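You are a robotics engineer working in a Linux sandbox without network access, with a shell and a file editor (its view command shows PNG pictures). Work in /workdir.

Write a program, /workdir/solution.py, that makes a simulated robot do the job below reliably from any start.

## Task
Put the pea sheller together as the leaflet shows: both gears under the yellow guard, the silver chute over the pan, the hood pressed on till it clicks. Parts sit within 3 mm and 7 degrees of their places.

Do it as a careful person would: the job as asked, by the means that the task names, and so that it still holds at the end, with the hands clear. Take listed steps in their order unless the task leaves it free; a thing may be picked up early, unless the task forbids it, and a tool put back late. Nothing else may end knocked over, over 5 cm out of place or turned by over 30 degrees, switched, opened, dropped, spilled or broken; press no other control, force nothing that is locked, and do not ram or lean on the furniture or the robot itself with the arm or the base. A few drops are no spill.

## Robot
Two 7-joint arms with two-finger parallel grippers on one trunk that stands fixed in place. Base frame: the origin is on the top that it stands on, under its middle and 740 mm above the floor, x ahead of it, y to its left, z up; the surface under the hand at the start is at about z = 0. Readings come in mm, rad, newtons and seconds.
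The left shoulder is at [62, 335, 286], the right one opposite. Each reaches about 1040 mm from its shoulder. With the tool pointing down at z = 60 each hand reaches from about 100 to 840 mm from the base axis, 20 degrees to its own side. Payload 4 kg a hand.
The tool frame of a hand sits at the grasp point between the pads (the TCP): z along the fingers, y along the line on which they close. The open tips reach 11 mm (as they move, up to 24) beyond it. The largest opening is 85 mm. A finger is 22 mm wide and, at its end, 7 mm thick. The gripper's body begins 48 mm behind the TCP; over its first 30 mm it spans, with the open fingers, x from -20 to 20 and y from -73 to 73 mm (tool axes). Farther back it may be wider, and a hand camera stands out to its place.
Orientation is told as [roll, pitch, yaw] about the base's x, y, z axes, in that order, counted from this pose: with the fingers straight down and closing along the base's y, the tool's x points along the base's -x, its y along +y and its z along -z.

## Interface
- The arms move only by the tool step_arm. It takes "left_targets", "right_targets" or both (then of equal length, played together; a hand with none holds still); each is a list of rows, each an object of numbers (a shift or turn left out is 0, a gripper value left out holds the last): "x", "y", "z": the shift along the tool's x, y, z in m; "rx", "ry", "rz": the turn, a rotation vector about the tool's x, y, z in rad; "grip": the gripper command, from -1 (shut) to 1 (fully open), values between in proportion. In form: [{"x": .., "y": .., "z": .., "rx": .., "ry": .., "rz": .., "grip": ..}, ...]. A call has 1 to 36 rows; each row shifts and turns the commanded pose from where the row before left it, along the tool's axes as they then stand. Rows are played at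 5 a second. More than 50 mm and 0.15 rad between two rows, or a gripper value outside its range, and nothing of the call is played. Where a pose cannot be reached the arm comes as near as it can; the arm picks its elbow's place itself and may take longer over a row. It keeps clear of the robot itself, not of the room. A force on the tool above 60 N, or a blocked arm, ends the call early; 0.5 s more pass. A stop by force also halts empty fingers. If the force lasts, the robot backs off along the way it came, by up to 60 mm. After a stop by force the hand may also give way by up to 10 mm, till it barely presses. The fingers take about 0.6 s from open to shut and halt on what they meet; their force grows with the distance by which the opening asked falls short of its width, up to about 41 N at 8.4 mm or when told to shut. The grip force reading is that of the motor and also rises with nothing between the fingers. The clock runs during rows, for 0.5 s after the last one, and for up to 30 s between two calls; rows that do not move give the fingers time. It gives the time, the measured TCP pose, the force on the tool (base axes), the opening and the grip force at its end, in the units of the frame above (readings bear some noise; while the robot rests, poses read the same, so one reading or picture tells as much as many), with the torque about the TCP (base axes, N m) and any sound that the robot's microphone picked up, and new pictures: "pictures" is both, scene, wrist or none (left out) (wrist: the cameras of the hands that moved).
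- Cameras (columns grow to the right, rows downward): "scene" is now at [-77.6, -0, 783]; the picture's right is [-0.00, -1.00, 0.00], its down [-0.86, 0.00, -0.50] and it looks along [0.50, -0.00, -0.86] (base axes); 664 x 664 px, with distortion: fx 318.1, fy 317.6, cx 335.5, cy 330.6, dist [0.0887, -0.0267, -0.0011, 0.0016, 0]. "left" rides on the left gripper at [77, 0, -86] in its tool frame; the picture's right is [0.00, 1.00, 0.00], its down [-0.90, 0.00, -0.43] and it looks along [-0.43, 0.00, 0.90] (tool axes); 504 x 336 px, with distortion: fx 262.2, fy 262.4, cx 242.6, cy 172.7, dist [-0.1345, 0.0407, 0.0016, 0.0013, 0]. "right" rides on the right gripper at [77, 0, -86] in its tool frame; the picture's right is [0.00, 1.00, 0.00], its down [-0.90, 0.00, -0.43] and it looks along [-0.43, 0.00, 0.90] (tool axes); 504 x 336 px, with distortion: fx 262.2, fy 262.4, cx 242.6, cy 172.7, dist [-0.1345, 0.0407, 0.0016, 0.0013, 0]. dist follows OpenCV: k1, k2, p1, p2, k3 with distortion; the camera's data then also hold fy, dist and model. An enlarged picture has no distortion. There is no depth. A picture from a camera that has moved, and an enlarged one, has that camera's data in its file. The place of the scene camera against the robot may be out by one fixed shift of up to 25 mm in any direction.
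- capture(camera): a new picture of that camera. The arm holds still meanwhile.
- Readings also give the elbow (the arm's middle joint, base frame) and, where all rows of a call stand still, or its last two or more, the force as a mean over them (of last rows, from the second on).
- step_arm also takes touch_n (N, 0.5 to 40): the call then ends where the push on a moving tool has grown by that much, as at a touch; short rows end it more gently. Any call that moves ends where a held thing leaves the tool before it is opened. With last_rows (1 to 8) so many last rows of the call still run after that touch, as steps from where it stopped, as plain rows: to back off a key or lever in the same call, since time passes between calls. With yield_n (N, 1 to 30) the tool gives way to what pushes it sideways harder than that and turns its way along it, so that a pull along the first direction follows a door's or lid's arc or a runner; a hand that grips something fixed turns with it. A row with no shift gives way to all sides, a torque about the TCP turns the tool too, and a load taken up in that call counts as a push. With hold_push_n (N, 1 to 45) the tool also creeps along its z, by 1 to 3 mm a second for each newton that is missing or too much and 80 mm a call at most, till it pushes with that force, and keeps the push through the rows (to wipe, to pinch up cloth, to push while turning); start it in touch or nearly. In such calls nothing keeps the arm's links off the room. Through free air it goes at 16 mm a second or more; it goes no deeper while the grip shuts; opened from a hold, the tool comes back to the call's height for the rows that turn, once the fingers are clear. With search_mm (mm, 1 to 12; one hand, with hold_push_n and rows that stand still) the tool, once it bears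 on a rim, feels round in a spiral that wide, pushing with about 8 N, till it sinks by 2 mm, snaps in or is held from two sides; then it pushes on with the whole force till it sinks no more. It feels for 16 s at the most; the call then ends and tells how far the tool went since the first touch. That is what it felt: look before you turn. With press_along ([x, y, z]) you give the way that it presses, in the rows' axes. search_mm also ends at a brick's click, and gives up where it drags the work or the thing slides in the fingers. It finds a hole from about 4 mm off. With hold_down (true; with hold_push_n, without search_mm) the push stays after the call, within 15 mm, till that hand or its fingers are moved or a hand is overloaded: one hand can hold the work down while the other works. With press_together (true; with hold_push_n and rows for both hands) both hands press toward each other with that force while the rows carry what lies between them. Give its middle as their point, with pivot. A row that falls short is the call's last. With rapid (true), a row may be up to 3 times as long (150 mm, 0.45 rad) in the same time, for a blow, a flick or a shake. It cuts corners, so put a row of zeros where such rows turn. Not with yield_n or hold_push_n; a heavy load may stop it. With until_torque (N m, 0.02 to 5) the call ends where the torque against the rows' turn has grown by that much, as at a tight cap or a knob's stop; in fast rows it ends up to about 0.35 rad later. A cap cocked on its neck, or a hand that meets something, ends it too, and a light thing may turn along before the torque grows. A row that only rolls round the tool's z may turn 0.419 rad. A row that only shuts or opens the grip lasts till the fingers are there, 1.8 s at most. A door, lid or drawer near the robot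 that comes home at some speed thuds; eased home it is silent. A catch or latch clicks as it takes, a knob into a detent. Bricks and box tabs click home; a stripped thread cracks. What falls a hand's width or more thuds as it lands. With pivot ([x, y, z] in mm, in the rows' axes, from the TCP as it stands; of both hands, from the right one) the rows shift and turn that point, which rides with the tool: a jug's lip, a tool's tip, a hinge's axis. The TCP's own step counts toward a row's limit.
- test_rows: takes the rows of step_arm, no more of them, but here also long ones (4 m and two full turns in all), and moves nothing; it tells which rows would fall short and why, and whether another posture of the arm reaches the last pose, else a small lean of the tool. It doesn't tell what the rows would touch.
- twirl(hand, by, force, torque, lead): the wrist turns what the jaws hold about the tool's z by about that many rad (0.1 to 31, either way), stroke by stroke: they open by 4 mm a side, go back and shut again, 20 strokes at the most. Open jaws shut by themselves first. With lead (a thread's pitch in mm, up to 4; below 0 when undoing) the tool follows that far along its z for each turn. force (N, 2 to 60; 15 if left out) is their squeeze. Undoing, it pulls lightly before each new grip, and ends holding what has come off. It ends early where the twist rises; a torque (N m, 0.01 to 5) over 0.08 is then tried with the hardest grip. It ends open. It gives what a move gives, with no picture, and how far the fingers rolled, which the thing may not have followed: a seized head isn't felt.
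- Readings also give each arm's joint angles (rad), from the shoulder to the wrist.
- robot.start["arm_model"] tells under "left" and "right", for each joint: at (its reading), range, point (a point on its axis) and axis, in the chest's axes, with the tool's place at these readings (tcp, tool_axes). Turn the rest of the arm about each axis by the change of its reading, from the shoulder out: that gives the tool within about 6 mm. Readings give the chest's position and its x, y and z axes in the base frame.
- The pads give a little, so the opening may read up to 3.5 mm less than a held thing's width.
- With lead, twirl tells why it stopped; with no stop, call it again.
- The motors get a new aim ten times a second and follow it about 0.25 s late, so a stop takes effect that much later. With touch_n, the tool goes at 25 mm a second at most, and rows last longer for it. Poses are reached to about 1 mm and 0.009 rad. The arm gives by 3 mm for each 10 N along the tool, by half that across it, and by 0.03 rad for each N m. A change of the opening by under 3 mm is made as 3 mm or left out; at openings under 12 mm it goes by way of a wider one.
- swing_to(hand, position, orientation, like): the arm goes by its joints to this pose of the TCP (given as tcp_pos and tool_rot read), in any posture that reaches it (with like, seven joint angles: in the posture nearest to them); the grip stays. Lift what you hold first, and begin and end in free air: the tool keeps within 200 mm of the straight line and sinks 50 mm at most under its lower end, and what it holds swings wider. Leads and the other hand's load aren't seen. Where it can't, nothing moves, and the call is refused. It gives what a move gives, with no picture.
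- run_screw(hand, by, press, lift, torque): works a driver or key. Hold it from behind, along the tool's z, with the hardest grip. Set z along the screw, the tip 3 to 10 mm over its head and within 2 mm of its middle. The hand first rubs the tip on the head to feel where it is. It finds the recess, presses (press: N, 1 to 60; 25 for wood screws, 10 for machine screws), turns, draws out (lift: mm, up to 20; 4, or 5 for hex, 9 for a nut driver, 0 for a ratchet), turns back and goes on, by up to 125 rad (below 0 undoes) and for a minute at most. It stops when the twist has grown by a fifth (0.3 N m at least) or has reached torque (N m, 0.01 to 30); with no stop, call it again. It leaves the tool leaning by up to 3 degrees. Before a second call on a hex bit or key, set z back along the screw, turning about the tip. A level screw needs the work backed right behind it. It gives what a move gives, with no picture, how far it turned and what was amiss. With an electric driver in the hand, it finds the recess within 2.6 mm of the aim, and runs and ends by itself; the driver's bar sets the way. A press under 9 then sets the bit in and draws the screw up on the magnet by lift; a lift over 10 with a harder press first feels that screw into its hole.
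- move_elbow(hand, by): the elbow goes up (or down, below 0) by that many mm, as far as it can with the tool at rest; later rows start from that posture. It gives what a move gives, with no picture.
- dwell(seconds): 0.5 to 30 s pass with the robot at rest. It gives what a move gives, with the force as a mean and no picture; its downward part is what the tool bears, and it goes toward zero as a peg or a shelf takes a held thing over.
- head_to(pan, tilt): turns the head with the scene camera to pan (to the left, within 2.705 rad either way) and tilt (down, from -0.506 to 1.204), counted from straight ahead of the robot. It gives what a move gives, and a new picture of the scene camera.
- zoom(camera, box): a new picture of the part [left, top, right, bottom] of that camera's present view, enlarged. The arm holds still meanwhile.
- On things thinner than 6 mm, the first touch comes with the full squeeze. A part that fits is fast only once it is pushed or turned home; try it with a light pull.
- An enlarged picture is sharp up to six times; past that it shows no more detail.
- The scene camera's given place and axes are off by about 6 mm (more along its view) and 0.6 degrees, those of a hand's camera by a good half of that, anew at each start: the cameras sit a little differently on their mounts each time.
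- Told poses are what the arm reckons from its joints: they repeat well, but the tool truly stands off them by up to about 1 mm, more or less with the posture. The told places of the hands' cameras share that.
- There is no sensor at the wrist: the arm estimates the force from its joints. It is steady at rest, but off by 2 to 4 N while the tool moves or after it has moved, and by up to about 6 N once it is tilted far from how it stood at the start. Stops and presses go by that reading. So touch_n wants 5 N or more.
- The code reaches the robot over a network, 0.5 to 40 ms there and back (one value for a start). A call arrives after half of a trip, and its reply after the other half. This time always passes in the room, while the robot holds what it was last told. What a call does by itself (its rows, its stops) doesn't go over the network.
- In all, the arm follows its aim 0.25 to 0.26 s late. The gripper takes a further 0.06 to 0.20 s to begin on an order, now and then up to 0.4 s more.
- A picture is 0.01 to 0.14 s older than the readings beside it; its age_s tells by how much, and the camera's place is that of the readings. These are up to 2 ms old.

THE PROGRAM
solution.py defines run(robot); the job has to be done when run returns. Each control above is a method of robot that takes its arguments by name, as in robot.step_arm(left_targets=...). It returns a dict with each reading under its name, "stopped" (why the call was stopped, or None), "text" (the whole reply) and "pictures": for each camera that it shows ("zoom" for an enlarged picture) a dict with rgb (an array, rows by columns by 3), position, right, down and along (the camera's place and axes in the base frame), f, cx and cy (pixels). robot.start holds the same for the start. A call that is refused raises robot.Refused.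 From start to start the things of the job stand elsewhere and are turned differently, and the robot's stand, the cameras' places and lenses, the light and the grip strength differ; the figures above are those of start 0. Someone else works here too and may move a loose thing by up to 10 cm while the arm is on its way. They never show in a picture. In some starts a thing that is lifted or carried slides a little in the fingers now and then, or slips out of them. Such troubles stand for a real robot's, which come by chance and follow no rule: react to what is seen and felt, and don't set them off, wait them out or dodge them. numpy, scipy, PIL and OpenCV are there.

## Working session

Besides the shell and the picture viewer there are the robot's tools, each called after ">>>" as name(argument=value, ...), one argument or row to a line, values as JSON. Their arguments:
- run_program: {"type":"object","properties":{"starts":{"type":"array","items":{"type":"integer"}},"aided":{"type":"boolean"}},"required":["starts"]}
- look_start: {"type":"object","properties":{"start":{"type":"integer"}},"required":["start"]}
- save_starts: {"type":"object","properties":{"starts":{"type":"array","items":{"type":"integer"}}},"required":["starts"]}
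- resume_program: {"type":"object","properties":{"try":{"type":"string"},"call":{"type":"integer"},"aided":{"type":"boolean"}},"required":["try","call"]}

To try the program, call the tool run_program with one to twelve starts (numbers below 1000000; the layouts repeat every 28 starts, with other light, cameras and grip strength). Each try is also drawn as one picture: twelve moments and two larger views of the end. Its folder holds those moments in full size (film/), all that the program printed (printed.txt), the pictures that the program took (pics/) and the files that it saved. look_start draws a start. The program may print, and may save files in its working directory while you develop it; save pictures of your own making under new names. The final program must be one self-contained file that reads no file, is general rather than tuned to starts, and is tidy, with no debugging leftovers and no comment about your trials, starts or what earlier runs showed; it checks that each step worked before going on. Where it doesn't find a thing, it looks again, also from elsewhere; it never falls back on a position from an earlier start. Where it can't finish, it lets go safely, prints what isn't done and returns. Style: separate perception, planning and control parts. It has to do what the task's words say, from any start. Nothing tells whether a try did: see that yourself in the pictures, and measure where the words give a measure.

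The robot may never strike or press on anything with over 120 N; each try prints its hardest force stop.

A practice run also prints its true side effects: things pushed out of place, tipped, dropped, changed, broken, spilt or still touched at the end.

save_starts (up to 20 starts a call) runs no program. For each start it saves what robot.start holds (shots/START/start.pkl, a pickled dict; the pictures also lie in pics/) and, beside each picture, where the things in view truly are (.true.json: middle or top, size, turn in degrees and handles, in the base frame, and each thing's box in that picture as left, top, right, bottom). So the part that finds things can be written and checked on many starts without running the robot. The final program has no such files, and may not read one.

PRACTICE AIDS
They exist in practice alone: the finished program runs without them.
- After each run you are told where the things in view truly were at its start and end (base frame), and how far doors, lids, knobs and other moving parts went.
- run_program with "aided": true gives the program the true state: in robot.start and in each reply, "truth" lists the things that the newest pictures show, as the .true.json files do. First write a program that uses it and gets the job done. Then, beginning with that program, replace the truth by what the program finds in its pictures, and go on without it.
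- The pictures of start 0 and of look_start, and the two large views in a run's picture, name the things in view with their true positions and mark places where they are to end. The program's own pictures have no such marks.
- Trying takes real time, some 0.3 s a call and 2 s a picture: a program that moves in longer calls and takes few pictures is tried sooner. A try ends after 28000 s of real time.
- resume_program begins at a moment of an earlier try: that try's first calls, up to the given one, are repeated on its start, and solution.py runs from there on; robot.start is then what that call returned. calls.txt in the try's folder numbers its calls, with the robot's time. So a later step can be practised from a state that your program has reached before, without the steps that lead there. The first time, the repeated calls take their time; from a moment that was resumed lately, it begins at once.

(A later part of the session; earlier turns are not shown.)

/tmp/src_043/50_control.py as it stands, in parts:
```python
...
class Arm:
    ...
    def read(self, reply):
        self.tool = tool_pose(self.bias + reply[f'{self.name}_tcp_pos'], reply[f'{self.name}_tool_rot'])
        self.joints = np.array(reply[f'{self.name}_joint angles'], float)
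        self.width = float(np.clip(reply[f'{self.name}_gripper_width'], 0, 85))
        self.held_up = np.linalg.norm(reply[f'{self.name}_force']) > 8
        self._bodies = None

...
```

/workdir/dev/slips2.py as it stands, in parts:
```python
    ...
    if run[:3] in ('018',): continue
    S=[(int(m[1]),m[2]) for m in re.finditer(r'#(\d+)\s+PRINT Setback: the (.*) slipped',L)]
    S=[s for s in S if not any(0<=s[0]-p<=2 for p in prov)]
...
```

>>> run_program(
  starts=[292,293,294,295,296,297,298,299,300,301,302,303],
)

```text
start 292: the program ran to its end; ended at 703 s after 426 calls; force stops 0; side effects: none; picture: runs/043_start292/film.png
truly, at the start (base frame, mm): pea pan middle [584.0, -292.0, 17.0], turned 24.0 degrees; bronze bearing middle [569.0, -207.0, 7.0], turned -171.0 degrees; bronze bearing middle [406.0, 167.0, 7.0], turned -62.0 degrees; nylon bearing middle [310.0, 170.0, 13.0], turned 88.0 degrees; nylon bearing middle [185.0, 45.0, 13.0], turned -87.0 degrees; pressure block middle [200.0, -224.0, 10.0], turned 102.0 degrees; pressure block middle [534.0, 145.0, 10.0], turned -12.0 degrees; crank roller middle [836.0, -207.0, 11.0], turned 20.0 degrees; plain roller middle [958.0, 14.0, 13.0], turned 108.0 degrees; feed chute middle [56.0, -142.0, 23.0], turned 42.0 degrees; hull chute middle [394.0, -244.0, 18.0], turned 143.0 degrees; gear guard middle [523.0, 83.0, 38.0], turned 5.0 degrees; roller hood middle [710.0, 129.0, 16.0], turned -28.0 degrees
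truly, at the end (base frame, mm): pea pan middle [491.0, -97.0, 35.0], turned 0.0 degrees; bronze bearing middle [444.0, -30.0, 93.0], turned 180.0 degrees; bronze bearing middle [536.0, -30.0, 93.0], turned 0.0 degrees; nylon bearing middle [536.0, -30.0, 113.0], turned 0.0 degrees; nylon bearing middle [444.0, -30.0, 113.0], turned 0.0 degrees; pressure block middle [536.0, -30.0, 137.0], turned 180.0 degrees; pressure block middle [444.0, -30.0, 137.0], turned 0.0 degrees; crank roller middle [508.0, -30.0, 74.0], turned 0.0 degrees; plain roller middle [482.0, -29.0, 126.0], turned 0.0 degrees; feed chute middle [490.0, -85.0, 107.0], turned 0.0 degrees; hull chute middle [490.0, 25.0, 102.0], turned 0.0 degrees; gear guard middle [418.0, -30.0, 110.0], turned 0.0 degrees; roller hood middle [490.0, -30.0, 154.0], turned 0.0 degrees

start 293: the program ran to its end; ended at 620 s after 383 calls; force stops 0; side effects: none; picture: runs/043_start293/film.png
truly, at the start (base frame, mm): pea pan middle [488.0, -283.0, 17.0], turned -7.0 degrees; bronze bearing middle [48.0, -98.0, 7.0], turned -29.0 degrees; bronze bearing middle [536.0, -192.0, 7.0], turned -155.0 degrees; nylon bearing middle [284.0, -197.0, 13.0], turned 60.0 degrees; nylon bearing middle [157.0, 112.0, 13.0], turned 63.0 degrees; pressure block middle [191.0, 50.0, 10.0], turned 41.0 degrees; pressure block middle [396.0, 76.0, 10.0], turned -70.0 degrees; crank roller middle [779.0, -225.0, 11.0], turned 24.0 degrees; plain roller middle [720.0, 89.0, 13.0], turned -153.0 degrees; feed chute middle [182.0, -276.0, 23.0], turned -1.0 degrees; hull chute middle [444.0, 155.0, 18.0], turned -12.0 degrees; gear guard middle [373.0, -240.0, 38.0], turned -34.0 degrees; roller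 hood middle [863.0, 22.0, 16.0], turned 139.0 degrees; roller rest middle [690.0, -10.0, 14.0], turned 0.0 degrees; leaflet middle [781.0, 275.0, 133.0], turned 3.0 degrees
truly, at the end (base frame, mm): pea pan middle [441.0, -98.0, 35.0], turned 0.0 degrees; bronze bearing middle [486.0, -30.0, 93.0], turned -180.0 degrees; nylon bearing middle [486.0, -30.0, 113.0], turned 0.0 degrees; pressure block middle [486.0, -30.0, 137.0], turned 0.0 degrees; crank roller middle [458.0, -30.0, 74.0], turned 0.0 degrees; plain roller middle [431.0, -30.0, 126.0], turned 0.0 degrees; feed chute middle [440.0, -85.0, 107.0], turned 0.0 degrees; hull chute middle [440.0, 25.0, 102.0], turned 0.0 degrees; gear guard middle [369.0, -30.0, 110.0], turned 0.0 degrees; roller hood middle [440.0, -30.0, 154.0], turned 180.0 degrees

start 294: the program ran to its end; ended at 539 s after 327 calls; force stops 0; side effects: none; picture: runs/043_start294/film.png
truly, at the start (base frame, mm): pea pan middle [495.0, -285.0, 17.0], turned -179.0 degrees; bronze bearing middle [370.0, -236.0, 7.0], turned 89.0 degrees; bronze bearing middle [524.0, 98.0, 7.0], turned -129.0 degrees; nylon bearing middle [392.0, 120.0, 13.0], turned -59.0 degrees; nylon bearing middle [435.0, -206.0, 13.0], turned -46.0 degrees; pressure block middle [116.0, 10.0, 10.0], turned 83.0 degrees; pressure block middle [348.0, 73.0, 10.0], turned 81.0 degrees; crank roller middle [818.0, -189.0, 11.0], turned 34.0 degrees; plain roller middle [756.0, 130.0, 13.0], turned -8.0 degrees; feed chute middle [273.0, -20.0, 23.0], turned -175.0 degrees; hull chute middle [251.0, -189.0, 18.0], turned 113.0 degrees; gear guard middle [298.0, 129.0, 38.0], turned -68.0 degrees; roller hood middle [868.0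, 27.0, 16.0], turned 88.0 degrees; leaflet middle [732.0, 263.0, 133.0], turned 0.0 degrees
truly, at the end (base frame, mm): pea pan middle [490.0, -97.0, 35.0], turned 180.0 degrees; bronze bearing middle [444.0, -30.0, 93.0], turned 0.0 degrees; bronze bearing middle [536.0, -30.0, 93.0], turned -180.0 degrees; nylon bearing middle [536.0, -30.0, 113.0], turned 0.0 degrees; nylon bearing middle [444.0, -30.0, 113.0], turned 0.0 degrees; pressure block middle [536.0, -30.0, 137.0], turned 0.0 degrees; crank roller middle [507.0, -30.0, 74.0], turned 0.0 degrees; plain roller middle [482.0, -31.0, 126.0], turned 0.0 degrees; feed chute middle [491.0, -85.0, 107.0], turned 0.0 degrees; hull chute middle [491.0, 25.0, 102.0], turned 0.0 degrees; gear guard middle [419.0, -30.0, 110.0], turned 0.0 degrees; roller hood middle [490.0, -30.0, 154.0], turned -180.0 degrees

start 295: the program ran to its end; ended at 652 s after 372 calls; force stops 0; side effects: none; picture: runs/043_start295/film.png
truly, at the start (base frame, mm): pea pan middle [689.0, -196.0, 17.0], turned -180.0 degrees; bronze bearing middle [311.0, -68.0, 7.0], turned 27.0 degrees; bronze bearing middle [288.0, -145.0, 7.0], turned -154.0 degrees; nylon bearing middle [599.0, -195.0, 13.0], turned -38.0 degrees; nylon bearing middle [411.0, 192.0, 13.0], turned 145.0 degrees; pressure block middle [477.0, 95.0, 10.0], turned 96.0 degrees; pressure block middle [261.0, -27.0, 10.0], turned -119.0 degrees; crank roller middle [856.0, -134.0, 11.0], turned -13.0 degrees; plain roller middle [777.0, 30.0, 13.0], turned -177.0 degrees; feed chute middle [270.0, 259.0, 23.0], turned 155.0 degrees; hull chute middle [184.0, 122.0, 18.0], turned -69.0 degrees; gear guard middle [392.0, -247.0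, 38.0], turned -175.0 degrees; roller hood middle [930.0, -24.0, 16.0], turned 5.0 degrees; leaflet middle [719.0, 251.0, 133.0], turned 5.0 degrees
truly, at the end (base frame, mm): pea pan middle [490.0, -97.0, 35.0], turned -180.0 degrees; bronze bearing middle [444.0, -29.0, 93.0], turned 0.0 degrees; bronze bearing middle [536.0, -30.0, 93.0], turned -180.0 degrees; nylon bearing middle [444.0, -30.0, 113.0], turned 0.0 degrees; nylon bearing middle [536.0, -30.0, 113.0], turned -180.0 degrees; pressure block middle [536.0, -30.0, 137.0], turned -179.0 degrees; crank roller middle [507.0, -30.0, 74.0], turned 0.0 degrees; plain roller middle [482.0, -29.0, 126.0], turned 0.0 degrees; feed chute middle [491.0, -85.0, 107.0], turned 0.0 degrees; hull chute middle [490.0, 25.0, 102.0], turned 0.0 degrees; gear guard middle [419.0, -30.0, 110.0], turned 0.0 degrees; roller hood middle [490.0, -30.0, 154.0], turned 0.0 degrees

start 296: the program ran to its end; ended at 588 s after 368 calls; force stops 0; side effects: none; picture: runs/043_start296/film.png
truly, at the start (base frame, mm): pea pan middle [674.0, -106.0, 17.0], turned 4.0 degrees; bronze bearing middle [260.0, -67.0, 7.0], turned 83.0 degrees; bronze bearing middle [454.0, -250.0, 7.0], turned 176.0 degrees; nylon bearing middle [365.0, 86.0, 13.0], turned -94.0 degrees; nylon bearing middle [116.0, 1.0, 13.0], turned 178.0 degrees; pressure block middle [588.0, 127.0, 10.0], turned 133.0 degrees; pressure block middle [174.0, 144.0, 10.0], turned -100.0 degrees; crank roller middle [866.0, -182.0, 11.0], turned -10.0 degrees; plain roller middle [899.0, 8.0, 13.0], turned -48.0 degrees; feed chute middle [106.0, -150.0, 23.0], turned 43.0 degrees; hull chute middle [279.0, -244.0, 18.0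], turned 172.0 degrees; gear guard middle [255.0, 9.0, 38.0], turned 170.0 degrees; roller hood middle [686.0, 95.0, 16.0], turned -166.0 degrees
truly, at the end (base frame, mm): pea pan middle [491.0, -97.0, 35.0], turned 0.0 degrees; bronze bearing middle [536.0, -30.0, 93.0], turned 0.0 degrees; bronze bearing middle [444.0, -29.0, 93.0], turned 180.0 degrees; nylon bearing middle [444.0, -30.0, 113.0], turned 180.0 degrees; pressure block middle [536.0, -30.0, 137.0], turned 180.0 degrees; pressure block middle [444.0, -29.0, 137.0], turned 180.0 degrees; crank roller middle [506.0, -30.0, 74.0], turned 0.0 degrees; plain roller middle [482.0, -29.0, 126.0], turned 0.0 degrees; feed chute middle [489.0, -85.0, 107.0], turned 0.0 degrees; hull chute middle [491.0, 25.0, 102.0], turned 0.0 degrees; gear guard middle [419.0, -30.0, 110.0], turned 0.0 degrees; roller hood middle [490.0, -30.0, 154.0], turned -180.0 degrees

start 297: the program ran to its end; ended at 514 s after 328 calls; force stops 0; side effects: none; picture: runs/043_start297/film.png
truly, at the start (base frame, mm): pea pan middle [845.0, 114.0, 17.0], turned -168.0 degrees; bronze bearing middle [463.0, 123.0, 7.0], turned -66.0 degrees; bronze bearing middle [348.0, -336.0, 7.0], turned 148.0 degrees; nylon bearing middle [351.0, -228.0, 13.0], turned 95.0 degrees; nylon bearing middle [183.0, 45.0, 13.0], turned 118.0 degrees; pressure block middle [567.0, -242.0, 10.0], turned -84.0 degrees; pressure block middle [449.0, -245.0, 10.0], turned -43.0 degrees; crank roller middle [867.0, -151.0, 11.0], turned -27.0 degrees; plain roller middle [691.0, -171.0, 13.0], turned 76.0 degrees; feed chute middle [56.0, -137.0, 23.0], turned 37.0 degrees; hull chute middle [221.0, -44.0, 18.0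], turned 5.0 degrees; gear guard middle [398.0, 122.0, 38.0], turned -167.0 degrees; roller hood middle [691.0, 97.0, 16.0], turned 46.0 degrees; leaflet middle [691.0, 306.0, 133.0], turned 5.0 degrees
truly, at the end (base frame, mm): pea pan middle [491.0, -98.0, 35.0], turned 180.0 degrees; bronze bearing middle [444.0, -29.0, 93.0], turned 0.0 degrees; bronze bearing middle [536.0, -30.0, 93.0], turned 180.0 degrees; nylon bearing middle [444.0, -30.0, 113.0], turned 180.0 degrees; pressure block middle [536.0, -30.0, 137.0], turned 1.0 degrees; pressure block middle [444.0, -29.0, 137.0], turned 0.0 degrees; crank roller middle [507.0, -30.0, 74.0], turned 0.0 degrees; plain roller middle [481.0, -30.0, 126.0], turned 0.0 degrees; feed chute middle [491.0, -85.0, 107.0], turned 0.0 degrees; hull chute middle [490.0, 25.0, 102.0], turned 0.0 degrees; gear guard middle [419.0, -30.0, 110.0], turned 0.0 degrees; roller hood middle [490.0, -30.0, 154.0], turned 0.0 degrees

start 298: the program ran to its end; ended at 563 s after 350 calls; force stops 0; side effects: none; picture: runs/043_start298/film.png
truly, at the start (base frame, mm): pea pan middle [511.0, 106.0, 17.0], turned 60.0 degrees; bronze bearing middle [263.0, 34.0, 7.0], turned -41.0 degrees; bronze bearing middle [390.0, 240.0, 7.0], turned 140.0 degrees; nylon bearing middle [421.0, 133.0, 13.0], turned -145.0 degrees; nylon bearing middle [349.0, -55.0, 13.0], turned -157.0 degrees; pressure block middle [153.0, 83.0, 10.0], turned 140.0 degrees; pressure block middle [372.0, 83.0, 10.0], turned -159.0 degrees; crank roller middle [751.0, -152.0, 11.0], turned -34.0 degrees; plain roller middle [919.0, -24.0, 13.0], turned -158.0 degrees; feed chute middle [230.0, -312.0, 23.0], turned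 73.0 degrees; hull chute middle [189.0, -55.0, 18.0], turned -11.0 degrees; gear guard middle [239.0, 150.0, 38.0], turned 120.0 degrees; roller hood middle [778.0, 90.0, 16.0], turned -90.0 degrees; leaflet middle [801.0, 263.0, 133.0], turned 0.0 degrees
truly, at the end (base frame, mm): pea pan middle [490.0, -97.0, 35.0], turned 0.0 degrees; bronze bearing middle [536.0, -29.0, 93.0], turned 0.0 degrees; bronze bearing middle [444.0, -29.0, 93.0], turned -180.0 degrees; nylon bearing middle [444.0, -30.0, 113.0], turned -180.0 degrees; nylon bearing middle [536.0, -30.0, 113.0], turned -180.0 degrees; pressure block middle [444.0, -30.0, 137.0], turned -180.0 degrees; crank roller middle [506.0, -29.0, 74.0], turned 0.0 degrees; plain roller middle [482.0, -29.0, 126.0], turned 0.0 degrees; feed chute middle [490.0, -85.0, 107.0], turned 0.0 degrees; hull chute middle [490.0, 25.0, 102.0], turned 0.0 degrees; gear guard middle [419.0, -30.0, 110.0], turned 0.0 degrees; roller hood middle [490.0, -30.0, 154.0], turned 0.0 degrees

start 299: the program ran to its end; ended at 592 s after 353 calls; force stops 0; side effects: none; picture: runs/043_start299/film.png
truly, at the start (base frame, mm): pea pan middle [639.0, -235.0, 17.0], turned -88.0 degrees; bronze bearing middle [271.0, -180.0, 7.0], turned 177.0 degrees; bronze bearing middle [325.0, -192.0, 7.0], turned 23.0 degrees; nylon bearing middle [301.0, 44.0, 13.0], turned 83.0 degrees; nylon bearing middle [154.0, -203.0, 13.0], turned 0.0 degrees; pressure block middle [130.0, -289.0, 10.0], turned 39.0 degrees; pressure block middle [483.0, 109.0, 10.0], turned -109.0 degrees; crank roller middle [851.0, -145.0, 11.0], turned 9.0 degrees; plain roller middle [824.0, 37.0, 13.0], turned -162.0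 degrees; feed chute middle [99.0, 80.0, 23.0], turned 83.0 degrees; hull chute middle [275.0, -41.0, 18.0], turned -87.0 degrees; gear guard middle [175.0, 37.0, 38.0], turned 167.0 degrees; roller hood middle [656.0, 99.0, 16.0], turned 2.0 degrees
truly, at the end (base frame, mm): pea pan middle [490.0, -99.0, 35.0], turned 0.0 degrees; bronze bearing middle [536.0, -30.0, 93.0], turned 180.0 degrees; bronze bearing middle [444.0, -30.0, 93.0], turned 0.0 degrees; nylon bearing middle [444.0, -30.0, 113.0], turned 0.0 degrees; pressure block middle [444.0, -30.0, 137.0], turned -180.0 degrees; crank roller middle [507.0, -30.0, 74.0], turned 0.0 degrees; plain roller middle [482.0, -29.0, 126.0], turned 0.0 degrees; feed chute middle [490.0, -85.0, 107.0], turned 0.0 degrees; hull chute middle [490.0, 25.0, 102.0], turned 0.0 degrees; gear guard middle [419.0, -30.0, 110.0], turned 1.0 degrees; roller hood middle [490.0, -30.0, 154.0], turned 0.0 degrees

start 300: the program ran to its end; ended at 675 s after 451 calls; force stops 0; side effects: none; picture: runs/043_start300/film.png
truly, at the start (base frame, mm): pea pan middle [457.0, -77.0, 17.0], turned -113.0 degrees; bronze bearing middle [27.0, 206.0, 7.0], turned 60.0 degrees; bronze bearing middle [254.0, 109.0, 7.0], turned 123.0 degrees; nylon bearing middle [106.0, -209.0, 13.0], turned -35.0 degrees; nylon bearing middle [135.0, 164.0, 13.0], turned -47.0 degrees; pressure block middle [276.0, 334.0, 10.0], turned 101.0 degrees; pressure block middle [109.0, 35.0, 10.0], turned -83.0 degrees; crank roller middle [178.0, -404.0, 11.0], turned -94.0 degrees; plain roller middle [71.0, -118.0, 13.0], turned 38.0 degrees; feed chute middle [299.0, 218.0, 23.0], turned -22.0 degrees; hull chute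 middle [453.0, 60.0, 18.0], turned -129.0 degrees; gear guard middle [489.0, 196.0, 38.0], turned -39.0 degrees; roller hood middle [386.0, -349.0, 16.0], turned 125.0 degrees; roller rest middle [290.0, -340.0, 14.0], turned -90.0 degrees; leaflet middle [568.0, -384.0, 133.0], turned -87.0 degrees
truly, at the end (base frame, mm): pea pan middle [202.0, -90.0, 35.0], turned -90.0 degrees; bronze bearing middle [270.0, -136.0, 93.0], turned 90.0 degrees; nylon bearing middle [270.0, -136.0, 113.0], turned -90.0 degrees; nylon bearing middle [270.0, -44.0, 113.0], turned -90.0 degrees; pressure block middle [270.0, -44.0, 137.0], turned -90.0 degrees; crank roller middle [270.0, -106.0, 74.0], turned -90.0 degrees; plain roller middle [270.0, -82.0, 126.0], turned -90.0 degrees; feed chute middle [215.0, -90.0, 107.0], turned -90.0 degrees; hull chute middle [325.0, -90.0, 102.0], turned -90.0 degrees; gear guard middle [270.0, -19.0, 110.0], turned -90.0 degrees; roller hood middle [270.0, -90.0, 154.0], turned 90.0 degrees

start 301: the program ran to its end; ended at 718 s after 420 calls; force stops 0; side effects: none; picture: runs/043_start301/film.png
truly, at the start (base frame, mm): pea pan middle [795.0, 137.0, 17.0], turned 92.0 degrees; bronze bearing middle [315.0, -99.0, 7.0], turned -116.0 degrees; bronze bearing middle [554.0, -262.0, 7.0], turned 69.0 degrees; nylon bearing middle [495.0, -239.0, 13.0], turned -46.0 degrees; nylon bearing middle [453.0, 82.0, 13.0], turned 177.0 degrees; pressure block middle [436.0, 187.0, 10.0], turned 166.0 degrees; pressure block middle [77.0, -53.0, 10.0], turned 158.0 degrees; crank roller middle [765.0, -188.0, 11.0], turned 8.0 degrees; plain roller middle [579.0, 76.0, 13.0], turned 151.0 degrees;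 feed chute middle [171.0, -171.0, 23.0], turned 125.0 degrees; hull chute middle [338.0, -203.0, 18.0], turned 167.0 degrees; gear guard middle [291.0, 15.0, 38.0], turned 78.0 degrees; roller hood middle [973.0, 58.0, 16.0], turned -56.0 degrees
truly, at the end (base frame, mm): pea pan middle [491.0, -98.0, 35.0], turned 0.0 degrees; bronze bearing middle [444.0, -30.0, 93.0], turned 180.0 degrees; bronze bearing middle [536.0, -30.0, 93.0], turned 0.0 degrees; nylon bearing middle [444.0, -30.0, 113.0], turned 0.0 degrees; nylon bearing middle [536.0, -30.0, 113.0], turned 180.0 degrees; pressure block middle [444.0, -30.0, 137.0], turned 180.0 degrees; crank roller middle [508.0, -30.0, 74.0], turned 0.0 degrees; plain roller middle [482.0, -30.0, 126.0], turned 0.0 degrees; feed chute middle [491.0, -85.0, 107.0], turned 0.0 degrees; hull chute middle [490.0, 25.0, 102.0], turned 0.0 degrees; gear guard middle [419.0, -30.0, 110.0], turned 0.0 degrees; roller hood middle [490.0, -30.0, 154.0], turned 0.0 degrees

start 302: the program ran to its end; ended at 492 s after 314 calls; force stops 0; side effects: none; picture: runs/043_start302/film.png
truly, at the start (base frame, mm): pea pan middle [429.0, -244.0, 17.0], turned 15.0 degrees; bronze bearing middle [310.0, 48.0, 7.0], turned 53.0 degrees; bronze bearing middle [296.0, 246.0, 7.0], turned 150.0 degrees; nylon bearing middle [310.0, -23.0, 13.0], turned 154.0 degrees; nylon bearing middle [254.0, 80.0, 13.0], turned -31.0 degrees; pressure block middle [453.0, 128.0, 10.0], turned -170.0 degrees; pressure block middle [368.0, 158.0, 10.0], turned -13.0 degrees; crank roller middle [758.0, -133.0, 11.0], turned -1.0 degrees; plain roller middle [605.0, -221.0, 13.0], turned 82.0 degrees; feed chute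 middle [188.0, -86.0, 23.0], turned 26.0 degrees; hull chute middle [249.0, -273.0, 18.0], turned -152.0 degrees; gear guard middle [92.0, -55.0, 38.0], turned 176.0 degrees; roller hood middle [867.0, 94.0, 16.0], turned -152.0 degrees
truly, at the end (base frame, mm): pea pan middle [490.0, -98.0, 35.0], turned 0.0 degrees; bronze bearing middle [444.0, -30.0, 93.0], turned 0.0 degrees; bronze bearing middle [536.0, -30.0, 93.0], turned -180.0 degrees; nylon bearing middle [444.0, -29.0, 113.0], turned 180.0 degrees; nylon bearing middle [536.0, -30.0, 113.0], turned 0.0 degrees; pressure block middle [536.0, -29.0, 137.0], turned 180.0 degrees; pressure block middle [444.0, -30.0, 137.0], turned 0.0 degrees; crank roller middle [507.0, -30.0, 74.0], turned 0.0 degrees; plain roller middle [482.0, -30.0, 126.0], turned 0.0 degrees; feed chute middle [490.0, -85.0, 107.0], turned 0.0 degrees; hull chute middle [491.0, 25.0, 102.0], turned 0.0 degrees; gear guard middle [419.0, -29.0, 110.0], turned 0.0 degrees; roller hood middle [490.0, -30.0, 154.0], turned 180.0 degrees

start 303: the program ran to its end; ended at 648 s after 384 calls; force stops 0; side effects: none; picture: runs/043_start303/film.png
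truly, at the start (base frame, mm): pea pan middle [629.0, -206.0, 17.0], turned -86.0 degrees; bronze bearing middle [276.0, -50.0, 7.0], turned -144.0 degrees; bronze bearing middle [260.0, 80.0, 7.0], turned -143.0 degrees; nylon bearing middle [174.0, -91.0, 13.0], turned 78.0 degrees; nylon bearing middle [445.0, 216.0, 13.0], turned 151.0 degrees; pressure block middle [411.0, -216.0, 10.0], turned 139.0 degrees; pressure block middle [368.0, 195.0, 10.0], turned 47.0 degrees; crank roller middle [840.0, -151.0, 11.0], turned -3.0 degrees; plain roller middle [498.0, 138.0, 13.0], turned -161.0 degrees; feed chute middle [314.0, -251.0, 23.0], turned -148.0 degrees; hull chute middle [119.0, 10.0, 18.0], turned -72.0 degrees; gear guard middle [129.0, -247.0, 38.0], turned -87.0 degrees; roller hood middle [847.0, 87.0, 16.0], turned -165.0 degrees
truly, at the end (base frame, mm): pea pan middle [490.0, -98.0, 35.0], turned 0.0 degrees; bronze bearing middle [444.0, -30.0, 93.0], turned -180.0 degrees; bronze bearing middle [536.0, -30.0, 93.0], turned -180.0 degrees; nylon bearing middle [444.0, -30.0, 113.0], turned 180.0 degrees; pressure block middle [444.0, -30.0, 137.0], turned 180.0 degrees; pressure block middle [536.0, -30.0, 137.0], turned 0.0 degrees; crank roller middle [506.0, -30.0, 74.0], turned 0.0 degrees; plain roller middle [482.0, -30.0, 126.0], turned 0.0 degrees; feed chute middle [490.0, -85.0, 107.0], turned 0.0 degrees; hull chute middle [490.0, 25.0, 102.0], turned 0.0 degrees; gear guard middle [419.0, -30.0, 110.0], turned 0.0 degrees; roller hood middle [490.0, -30.0, 154.0], turned -180.0 degrees
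```

```bash
cd /workdir; for d in runs/043_*; do echo "$d: $(grep -h 'PRINT Setback\|PRINT Stopped\|PRINT The\|DRAG\|POUR' $d/log.txt | sed 's/.*PRINT //; s/Setback: the //' | tr '\n' ' ' | cut -c1-400)"; done; for d in runs/043_*; do awk '/====/{k=$6" "$7} /probe at/{print FILENAME,k,$0}' $d/log.txt; done; grep -h -B1 "lower .* chute" runs/043_*/log.txt | grep lower | cut -c15-; grep -h "lower .*False" runs/043_*/log.txt
```

```text
runs/043_start292: fingers did not close on the pea pan. pea pan slipped out of the fingers. plain roller slipped out of the fingers. hull chute slipped out of the fingers. The pea sheller is put together, and its hood has clicked. 
runs/043_start293: right hand fell short of where it was sent. fingers did not close on the hull chute. The pea sheller is put together, and its hood has clicked. 
runs/043_start294: fingers did not close on the feed chute. The pea sheller is put together, and its hood has clicked. 
runs/043_start295: nylon bearing is not where it was seen. The pea sheller is put together, and its hood has clicked. 
runs/043_start296: The pea sheller is put together, and its hood has clicked. 
runs/043_start297: fingers did not close on the bronze bearing. The pea sheller is put together, and its hood has clicked. 
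runs/043_start298: crank roller is not seen in its seat. The pea sheller is put together, and its hood has clicked. 
runs/043_start299: The pea sheller is put together, and its hood has clicked. 
runs/043_start300: right hand fell short of where it was sent. The pea sheller is put together, and its hood has clicked. 
runs/043_start301: The pea sheller is put together, and its hood has clicked. 
runs/043_start302: fingers did not close on the nylon bearing. The pea sheller is put together, and its hood has clicked. 
runs/043_start303: gear guard slipped out of the fingers. The pea sheller is put together, and its hood has clicked. 
runs/043_start293/log.txt hood   596.9 #369    probe at [438.83 -29.22 181.8 ]
runs/043_start295/log.txt hull chute  501.4 #288    probe at [489.94  24.63 110.7 ]
runs/043_start296/log.txt feed chute  492.3 #313    probe at [490.94 -85.2  118.9 ]
runs/043_start299/log.txt gear guard  545.2 #322    probe at [419.04 -29.78 148.1 ]
runs/043_start300/log.txt hood   649.9 #436    probe at [270.76 -90.48 181.  ]
runs/043_start301/log.txt hood   671.7 #402    probe at [489.06 -30.33 181.6 ]
 lower hull chute True [ 0.32 -0.09  0.83]
 lower feed chute True [ 0.42 -0.21  0.69]
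 lower hull chute True [ 0.15 -0.28  0.19]
 lower feed chute True [ 0.41 -0.59  0.81]
 lower hull chute True [ 0.14 -0.53  0.49]
 lower feed chute True [ 0.71 -0.1   0.83]
 lower hull chute True [-0.42 -0.07 -1.04]
 lower feed chute True [0.41 0.25 1.08]
 lower hull chute True [ 0.23 -0.61  0.41]
 lower feed chute True [-1.12 -1.24 -2.08]
 lower hull chute True [ 0.18 -0.72  1.43]
 lower feed chute True [ 0.32 -0.32  0.47]
 lower hull chute True [ 0.35 -0.48  0.4 ]
 lower feed chute True [ 0.06 -0.37  0.53]
 lower hull chute True [ 0.34 -0.53  0.58]
 lower feed chute True [ 0.21 -0.34  0.47]
 lower hull chute True [-0.56 -0.13  0.42]
 lower feed chute True [ 0.53 -0.28  0.5 ]
 lower hull chute True [-0.23  0.39  0.49]
 lower feed chute True [0.41 0.48 0.51]
 lower hull chute True [ 0.35 -0.8   0.14]
 lower feed chute True [ 0.11 -0.04  0.38]
 lower hull chute True [ 0.01 -0.32 -0.51]
 lower feed chute True [0.07 0.02 0.05]
```

```bash
cd /workdir; grep -B16 -A22 "not seen in its seat" runs/043_start298/log.txt | grep -v EXTRA | cut -c1-200; for s in 293 300; do echo; grep -B7 -A6 "fell short" runs/043_start$s/log.txt | cut -c1-260; done
```

```text
 171.8 #107    travel right True to [ 713.5  -147.61  103.83] off [ 0.   -0.5   0.37] 0.1 w 48.0
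 175.5 #108    feel True off [ 0.17 -0.59 -0.06] F [-2.4 -1.6  6.6]
 178.5 #110    travel right True to [ 722.41 -160.91   55.8 ] off [ 0.1 -0.9 -0.3] 0.2 w 25.2
 178.5 #110    pick width 25.2/26 q [ 0.31  1.1  -0.07  0.87  0.29  1.14  2.11]
 182.1 #112    travel right True to [486.84 -28.86 182.99] off [-0.63  0.15 -0.09] 0.2 w 25.2
 182.1 #113    locate_held crank roller 0.79 shown 0.63 at [504.81  -3.76 165.68]  slid [ 0.48  0.45 -0.2 ] [-0.55  0.12  0.41]
 182.1 #113    refine frame 0.79 [ 0.24 -0.31 -0.08] [-0.02  0.02 -0.04]
 185.4 #114    travel right True to [487.31 -29.33 172.88] off [-0.18  0.2   0.22] 0.1 w 25.2
 189.3 #115    feel True off [ 1.12 -0.3   1.12] F [-1.5 -0.6  8.8]
 189.3 #115    lower crank roller True [ 1.12 -0.3   0.12]
 189.3 #115 release 
 192.0 #117    travel right True to [488.43 -29.63 204.  ] off [ 0.7  0.  -0.5] 0.0 w 34.4
 192.0 #118    locate_seated crank roller 0.71 shown 0.96 at [507.03 -27.87  78.39]  off [1.3  0.98 3.12]
 192.0 #118 face 
 198.9 #120    travel right True to [485.12 -24.14 209.03] off [ 1.12  0.31 -0.63] 0.1 w 34.4
 198.9 #121    locate_seated crank roller 0.72 shown 0.96 at [509.53 -28.67  78.63]  off [3.42 0.13 3.11]
 198.9 #121 PRINT Setback: the crank roller is not seen in its seat.
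 198.9 #121 recover 
 198.9 #121 survey 
 204.4 #123    travel right True to [409.08 -88.99 522.01] off [ 0.56 -0.04 -0.91] 0.3 w 34.4
 204.4 #123 swing right [ 0.78  0.09  0.21  1.11 -0.03  1.65  1.59]
 207.0 #124    swing [ 0.1   0.1   0.01  1.1  -0.    1.66  1.58]
 207.0 #128    overview None
 207.0 #128    locate_near frame 0.74 shown 0.86 at [490.38 -53.86  73.53]  moved 0.3
 207.0 #128    discover_leaflet [806.42 266.49  -0.  ] 0.01 
 207.0 #128    discover missing {}
 207.0 #128    discover missing {}
 216.2 #131    travel right True to [492.28 -28.88 208.93] off [-0.24  0.05 -0.43] 0.2 w 48.4
 216.2 #132    locate astray 0.83 shown 0.87 moved 2.5
 216.2 #133 pick right crank roller final=True pinch 1 lean 1 skew 0.0 open 48
 217.4 #134    travel right True to [493.23 -28.48 191.82] off [ 0.21 -0.05  0.18] 0.1 w 48.4
 221.2 #135    feel True off [ 0.09  0.18 -0.22] F [-1.   0.7  4.3]
 223.7 #137    travel right True to [492.53 -28.43 141.9 ] off [0.  0.  0.4] 0.0 w 25.2
 223.7 #137    pick width 25.2/26 q [ 0.43  0.69 -0.3   1.44  0.21  1.05  2.37]
 224.7 #139    travel right True to [490.08 -28.85 181.33] off [0.26 0.51 0.47] 0.3 w 25.2
 224.7 #140    locate_held crank roller 0.84 shown 0.86 at [505.85 -27.67 140.46]  slid [0.47 0.56 0.97] [ 0.02 -0.35 -0.22]
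 224.7 #140    refine frame 0.78 [-0.37 -0.   -0.18] [-0.02 -0.01 -0.06]
 228.0 #141    travel right True to [490.66 -29.42 172.3 ] off [ 0.27  0.16 -0.1 ] 0.2 w 25.2
 232.2 #142    feel True off [-0.43  0.26  1.2 ] F [-1.5  0.1  5.5]

 139.8 #83     travel right True to [ 486.84 -281.99  109.01] off [-0.14  0.79 -0.71] 0.3 w 79.1
 143.3 #84     feel True off [-0.34  0.59 -0.31] F [-0.3  0.6  0.9]
 146.2 #86     travel right True to [ 486.8 -281.3   58.6] off [ 0.5  1.  -0.1] 0.0 w 56.8
 146.2 #86     pick width 56.8/57 q [ 0.06  0.64 -0.08  1.89  0.08  0.61  1.27]
 148.6 #88     STOP stopped in row 10 (right hand): the held thing left the tool; the commanded pose is now the measured one [('right_force', [0.8, -1.5, -0.3])]
 148.6 #88     EXTRA {'heard': 'thud', 'stopped in row 10 (right hand)': 'the held thing left the tool; the commanded pose is now the measured one'}
 148.6 #88     travel right False to [438.98 -96.73  74.09] off [  9.82 -36.36 131.91] 1.3 w 52.9
 148.6 #88  PRINT Setback: the right hand fell short of where it was sent.
 148.6 #88  recover 
 148.6 #88  put_back 
 148.6 #89  lay_down 
 152.3 #91     travel right True to [ 455.   -250.     59.01] off [ 0.1  -0.1   0.29] 0.2 w 52.9
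 152.3 #92     locate_held pea pan 0.13 shown 0.90 at [ 450.93 -251.04   42.15]  slid [-5.07 -1.31  0.06] [ 0.07 -3.29 -0.4 ]
 154.3 #93     travel right True to [ 455.   -250.     49.01] off [1.   1.8  4.29] 0.5 w 53.6

 162.2 #93     locate_seated bronze bearing 0.94 shown 0.45 at [269.95 -45.03  93.41]  off [-0.06 -0.09  0.06]
 162.2 #93  fit ==== 2 bronze bearing
 162.2 #94     test: right hand would fall short: row 2, 3, 4, 5, 6, 7, 8, 9 (row 2: the arm would meet the other arm; short by 144.0 mm and 0.209 rad; another posture of 
 167.5 #96     travel left True to [409.05  89.28 521.98] off [-0.28  0.12 -0.48] 0.1 w 26.4
 167.5 #96  swing left [ 0.54  0.1  -0.07  1.1   0.01  1.65  1.56]
 169.7 #97     swing [0.13 0.1  0.03 1.1  0.   1.65 1.57]
 175.4 #99     travel right False to [ 26.77 204.82 117.2 ] off [ -0.05   1.14 139.3 ] 0.1 w 40.9
 175.4 #99  PRINT Setback: the right hand fell short of where it was sent.
 175.4 #99  recover 
 175.4 #99  survey 
 178.7 #101    travel right True to [409.11 -89.64 521.94] off [ 1.51 -0.91 -1.44] 0.4 w 40.9
 178.7 #101 swing right [ 0.24  0.13 -0.45  1.09  0.07  1.66  1.51]
 180.6 #102    swing [ 0.07  0.1  -0.04  1.1   0.01  1.65  1.56]
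 180.6 #106    overview None
```

```bash
cd /workdir; for s in 292 294 295 296; do awk '/==== 9/,/==== 11/' runs/043_start$s/log.txt | grep -v "EXTRA\|STOP" | grep -B5 "lower " | cut -c1-150; done | head -70
```

```text
 547.6 #337    refine frame 0.33 [-0.52  0.5   0.35] [-0.03 -0.01  0.08]
 550.4 #338    travel right True to [490.76  26.3  176.97] off [-0.28  0.21 -0.97] 0.3 w 55.9
 553.1 #339    feel True off [ 0.32 -0.29 -0.07] F [ 0.7  0.5 -0.5]
 554.0 #340    feel True off [-0.21 -0.43  0.33] F [-0.7  1.3 -1.2]
 555.9 #341    feel True off [ 0.59 -0.33  1.83] F [-2.2  0.5  2.2]
 555.9 #341    lower hull chute True [ 0.32 -0.09  0.83]
--
 588.8 #359    refine frame 0.67 [ 0.35 -0.04 -0.14] [ 0.02  0.02 -0.01]
 592.1 #360    travel left True to [490.09 -84.73 186.51] off [-0.28  0.29 -0.51] 0.2 w 55.9
 594.8 #361    feel True off [ 0.72  0.39 -0.21] F [ 0.5 -1.2 -0.4]
 595.7 #362    feel True off [ 0.34  0.51 -0.01] F [ 0.8 -1.7  0.3]
 597.6 #363    feel True off [1.04 0.11 1.69] F [ 1.7 -0.5  2.6]
 597.6 #363    lower feed chute True [ 0.42 -0.21  0.69]
 372.0 #234    refine frame 0.48 [0.4  1.05 0.06] [ 0.02 -0.   -0.02]
 374.3 #235    travel left True to [490.35  23.09 176.91] off [ 0.14  0.17 -0.61] 0.4 w 55.9
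 377.0 #236    feel True off [-0.16 -0.43 -0.11] F [ 0.9 -1.6 -0.7]
 377.9 #237    feel True off [ 0.31  0.   -0.21] F [ 0.3 -1.9 -1.1]
 379.9 #238    feel True off [ 0.01 -0.9   1.49] F [ 0.1 -0.9  2.8]
 379.9 #238    lower hull chute True [ 0.14 -0.53  0.49]
--
 435.2 #272    refine frame 0.47 [-0.72  1.39  0.06] [ 0.    0.02 -0.04]
 438.4 #273    travel right True to [490.58 -85.32 186.87] off [-0.49  0.3   0.23] 0.3 w 55.9
 441.1 #274    feel True off [-0.49 -0.1  -0.57] F [-0.1 -0.3 -0.5]
 442.1 #275    feel True off [-0.4   0.01 -0.17] F [-0.1  0.3 -0.8]
 444.0 #276    feel True off [ 0.3  -0.19  1.83] F [0.1 0.  3. ]
 444.0 #276    lower feed chute True [ 0.71 -0.1   0.83]
 481.3 #285    feel False off [ 1.21 -1.29 16.66] F [0.2 1.9 1.6]
 482.6 #286    feel False off [ 0.91 -0.89 15.46] F [-1.3  1.8 -0.9]
 500.6 #287 swing right [ 0.43  0.83 -0.49  1.36  0.41  1.05  0.57]
 501.4 #288    swing [ 0.43  0.83 -0.49  1.36  0.41  1.05  0.57]
 501.4 #288    probe at [489.94  24.63 110.7 ]
 501.4 #288    lower hull chute True [-0.42 -0.07 -1.04]
--
 524.0 #303    refine frame 0.50 [-0.25  0.24  0.23] [-0.   -0.01 -0.05]
 528.0 #304    travel right True to [490.84 -83.66 186.82] off [ 0.31 -0.15 -0.72] 0.4 w 56.0
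 530.8 #305    feel True off [-0.19 -0.15 -0.42] F [ 0.2  1.8 -1.6]
 531.7 #306    feel True off [-0.35 -0.28 -0.22] F [-0.4  1.4 -1.3]
 533.7 #307    feel True off [0.25 0.12 2.08] F [-1.   1.   2.7]
 533.7 #307    lower feed chute True [0.41 0.25 1.08]
 421.7 #285    refine frame 0.44 [0.46 1.13 0.11] [0.02 0.01 0.02]
 423.9 #286    travel left True to [491.19  24.97 177.39] off [ 0.73  0.29 -0.59] 0.2 w 56.1
 426.6 #287    feel True off [ 0.83  0.09 -0.39] F [1.5 2.  0. ]
 427.5 #288    feel True off [ 0.43 -0.14  0.21] F [2.5 0.8 0.2]
 429.4 #289    feel True off [ 0.93 -0.54  1.41] F [0.1 1.  2. ]
 429.4 #289    lower hull chute True [ 0.23 -0.61  0.41]
--
 472.0 #310    feel False off [ 0.78 -1.16 16.92] F [0.6 2.7 0.7]
 473.4 #311    feel False off [ 0.68 -1.06 16.22] F [ 0.9  0.7 -0.7]
 491.5 #312 swing left [ 1.07  0.92  0.64  1.16 -0.49  1.23 -2.04]
 492.3 #313    swing [ 1.07  0.92  0.64  1.16 -0.49  1.24 -2.04]
 492.3 #313    probe at [490.94 -85.2  118.9 ]
 492.3 #313    lower feed chute True [-1.12 -1.24 -2.08]
```

```bash
cd /workdir; sed -n '/#88 /,/==== 1 /p' runs/043_start293/log.txt | grep -v "EXTRA" | cut -c1-170 | head -50; python - <<'E'
import glob,re
for f in sorted(glob.glob('runs/*/log.txt')):
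    if int(f[5:8])<22: continue
    L=open(f).read().splitlines()
    for i,l in enumerate(L):
        if 'STOP' in l and 'left the tool' in l:
            w=[k for k in L[:i] if 'pick width' in k]; 
            nxt=[k[14:].strip()[:70] for k in L[i+1:i+5] if 'PRINT' in k][:1]
            tr=[k.split(' w ')[-1] for k in L[i+1:i+4] if 'travel' in k][:1]
            if not any('slipped' in k for k in nxt): print(f[5:-8],l[:13],w[-1].split('width')[1][:10] if w else '',tr,nxt,'thud' in L[i+1])
E
```

```text
 148.6 #88     STOP stopped in row 10 (right hand): the held thing left the tool; the commanded pose is now the measured one [('right_force', [0.8, -1.5, -0.3])]
 148.6 #88     travel right False to [438.98 -96.73  74.09] off [  9.82 -36.36 131.91] 1.3 w 52.9
 148.6 #88  PRINT Setback: the right hand fell short of where it was sent.
 148.6 #88  recover 
 148.6 #88  put_back 
 148.6 #89  lay_down 
 152.3 #91     travel right True to [ 455.   -250.     59.01] off [ 0.1  -0.1   0.29] 0.2 w 52.9
 152.3 #92     locate_held pea pan 0.13 shown 0.90 at [ 450.93 -251.04   42.15]  slid [-5.07 -1.31  0.06] [ 0.07 -3.29 -0.4 ]
 154.3 #93     travel right True to [ 455.   -250.     49.01] off [1.   1.8  4.29] 0.5 w 53.6
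 155.5 #94     STOP stopped in row 4 (right hand): the force on the tool changed by as much as was asked; the commanded pose now lies on the row's line, as far along as t
 155.5 #94     feel False off [ 2.2   1.6  18.57] F [ 0.9 -0.5  0.7]
 155.5 #94  release 
 158.0 #96     travel right True to [ 457.87 -247.17  116.99] off [-0.37  0.57 -0.09] 0.1 w 77.3
 158.0 #96  survey 
 161.4 #98     travel right True to [409.22 -89.44 521.92] off [-0.12  2.05 -1.22] 0.6 w 77.3
 161.4 #98  swing right [ 0.38  0.12 -0.29  1.08  0.05  1.66  1.53]
 162.8 #99     swing [ 0.05  0.1  -0.05  1.09  0.    1.65  1.57]
 162.8 #103    overview None
 162.8 #103    locate_near frame 0.73 shown 1.00 at [438.75 -53.55  73.96]  moved 0.5
 162.8 #103    discover_leaflet [781.92 277.29  -0.  ] 0.05 
 162.8 #103    discover missing {}
 162.8 #103    discover missing {} plain roller [717.  90.  13.] ; gear guard [ 364. -246.   37.] ; pea pan [ 421. -199.   17.] ;
 173.6 #105    travel right True to [ 420.89 -199.41  124.01] off [ 0.31  0.82 -0.61] 0.2 w 77.5
 173.6 #106    locate_afresh pea pan 0.89 shown 1.00 at [ 421.02 -202.36   16.95]  moved 3.0 turned 0
 173.6 #107 pick right pea pan final=True pinch 0 lean 11 skew 0.0 open 79
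 175.7 #108    travel right True to [ 420.88 -185.57  109.36] off [0.12 0.67 0.04] 0.3 w 77.3
 179.4 #109    feel True off [ 0.3  -0.32 -0.44] F [-0.1  0.7  1.2]
 181.8 #111    travel right True to [ 421.3 -200.2   60.3] off [ 0.5  0.7 -0.4] 0.0 w 56.8
 181.8 #111    pick width 56.8/57 q [0.49 0.61 0.02 1.97 0.26 0.66 0.89]
 189.3 #113    travel right True to [438.99 -99.22  75.81] off [ 0.51  0.02 -1.01] 0.1 w 56.8
 189.3 #114    locate_held pea pan 0.85 shown 0.92 at [438.64 -95.28  57.74]  slid [-1.8   0.81 -1.39] [-0.07 -0.46 -0.17]
 189.3 #114    refine frame 0.41 [-0.17  0.19  0.81] [-0.06 -0.01 -0.04]
 192.8 #115    travel right True to [ 439.76 -100.45   64.13] off [ 0.66  0.34 -0.83] 0.1 w 56.8
 194.1 #116    feel True off [0.46 0.14 2.07] F [-0.3  0.6  4.5]
 194.1 #116    lower pea pan True [0.46 0.14 1.07]
 194.1 #116 release 
 197.0 #118    travel right True to [ 440.21 -100.3   113.  ] off [ 0.5 -0.2 -0.7] 0.2 w 65.1
 197.0 #119    locate_seated pea pan 0.93 shown 0.91 at [439.46 -96.95  35.7 ]  off [ 0.51 -0.27  0.87]
 197.0 #119 fit ==== 1 bronze bearing
033_start0  152.5 #92     18.7/18.9 ['9.1'] ['INT PROVOKED bronze [-18. -58. 199.]'] True
043_start293  148.6 #88     56.8/57 q ['52.9'] ['INT Setback: the right hand fell short of where it was sent.'] True
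```

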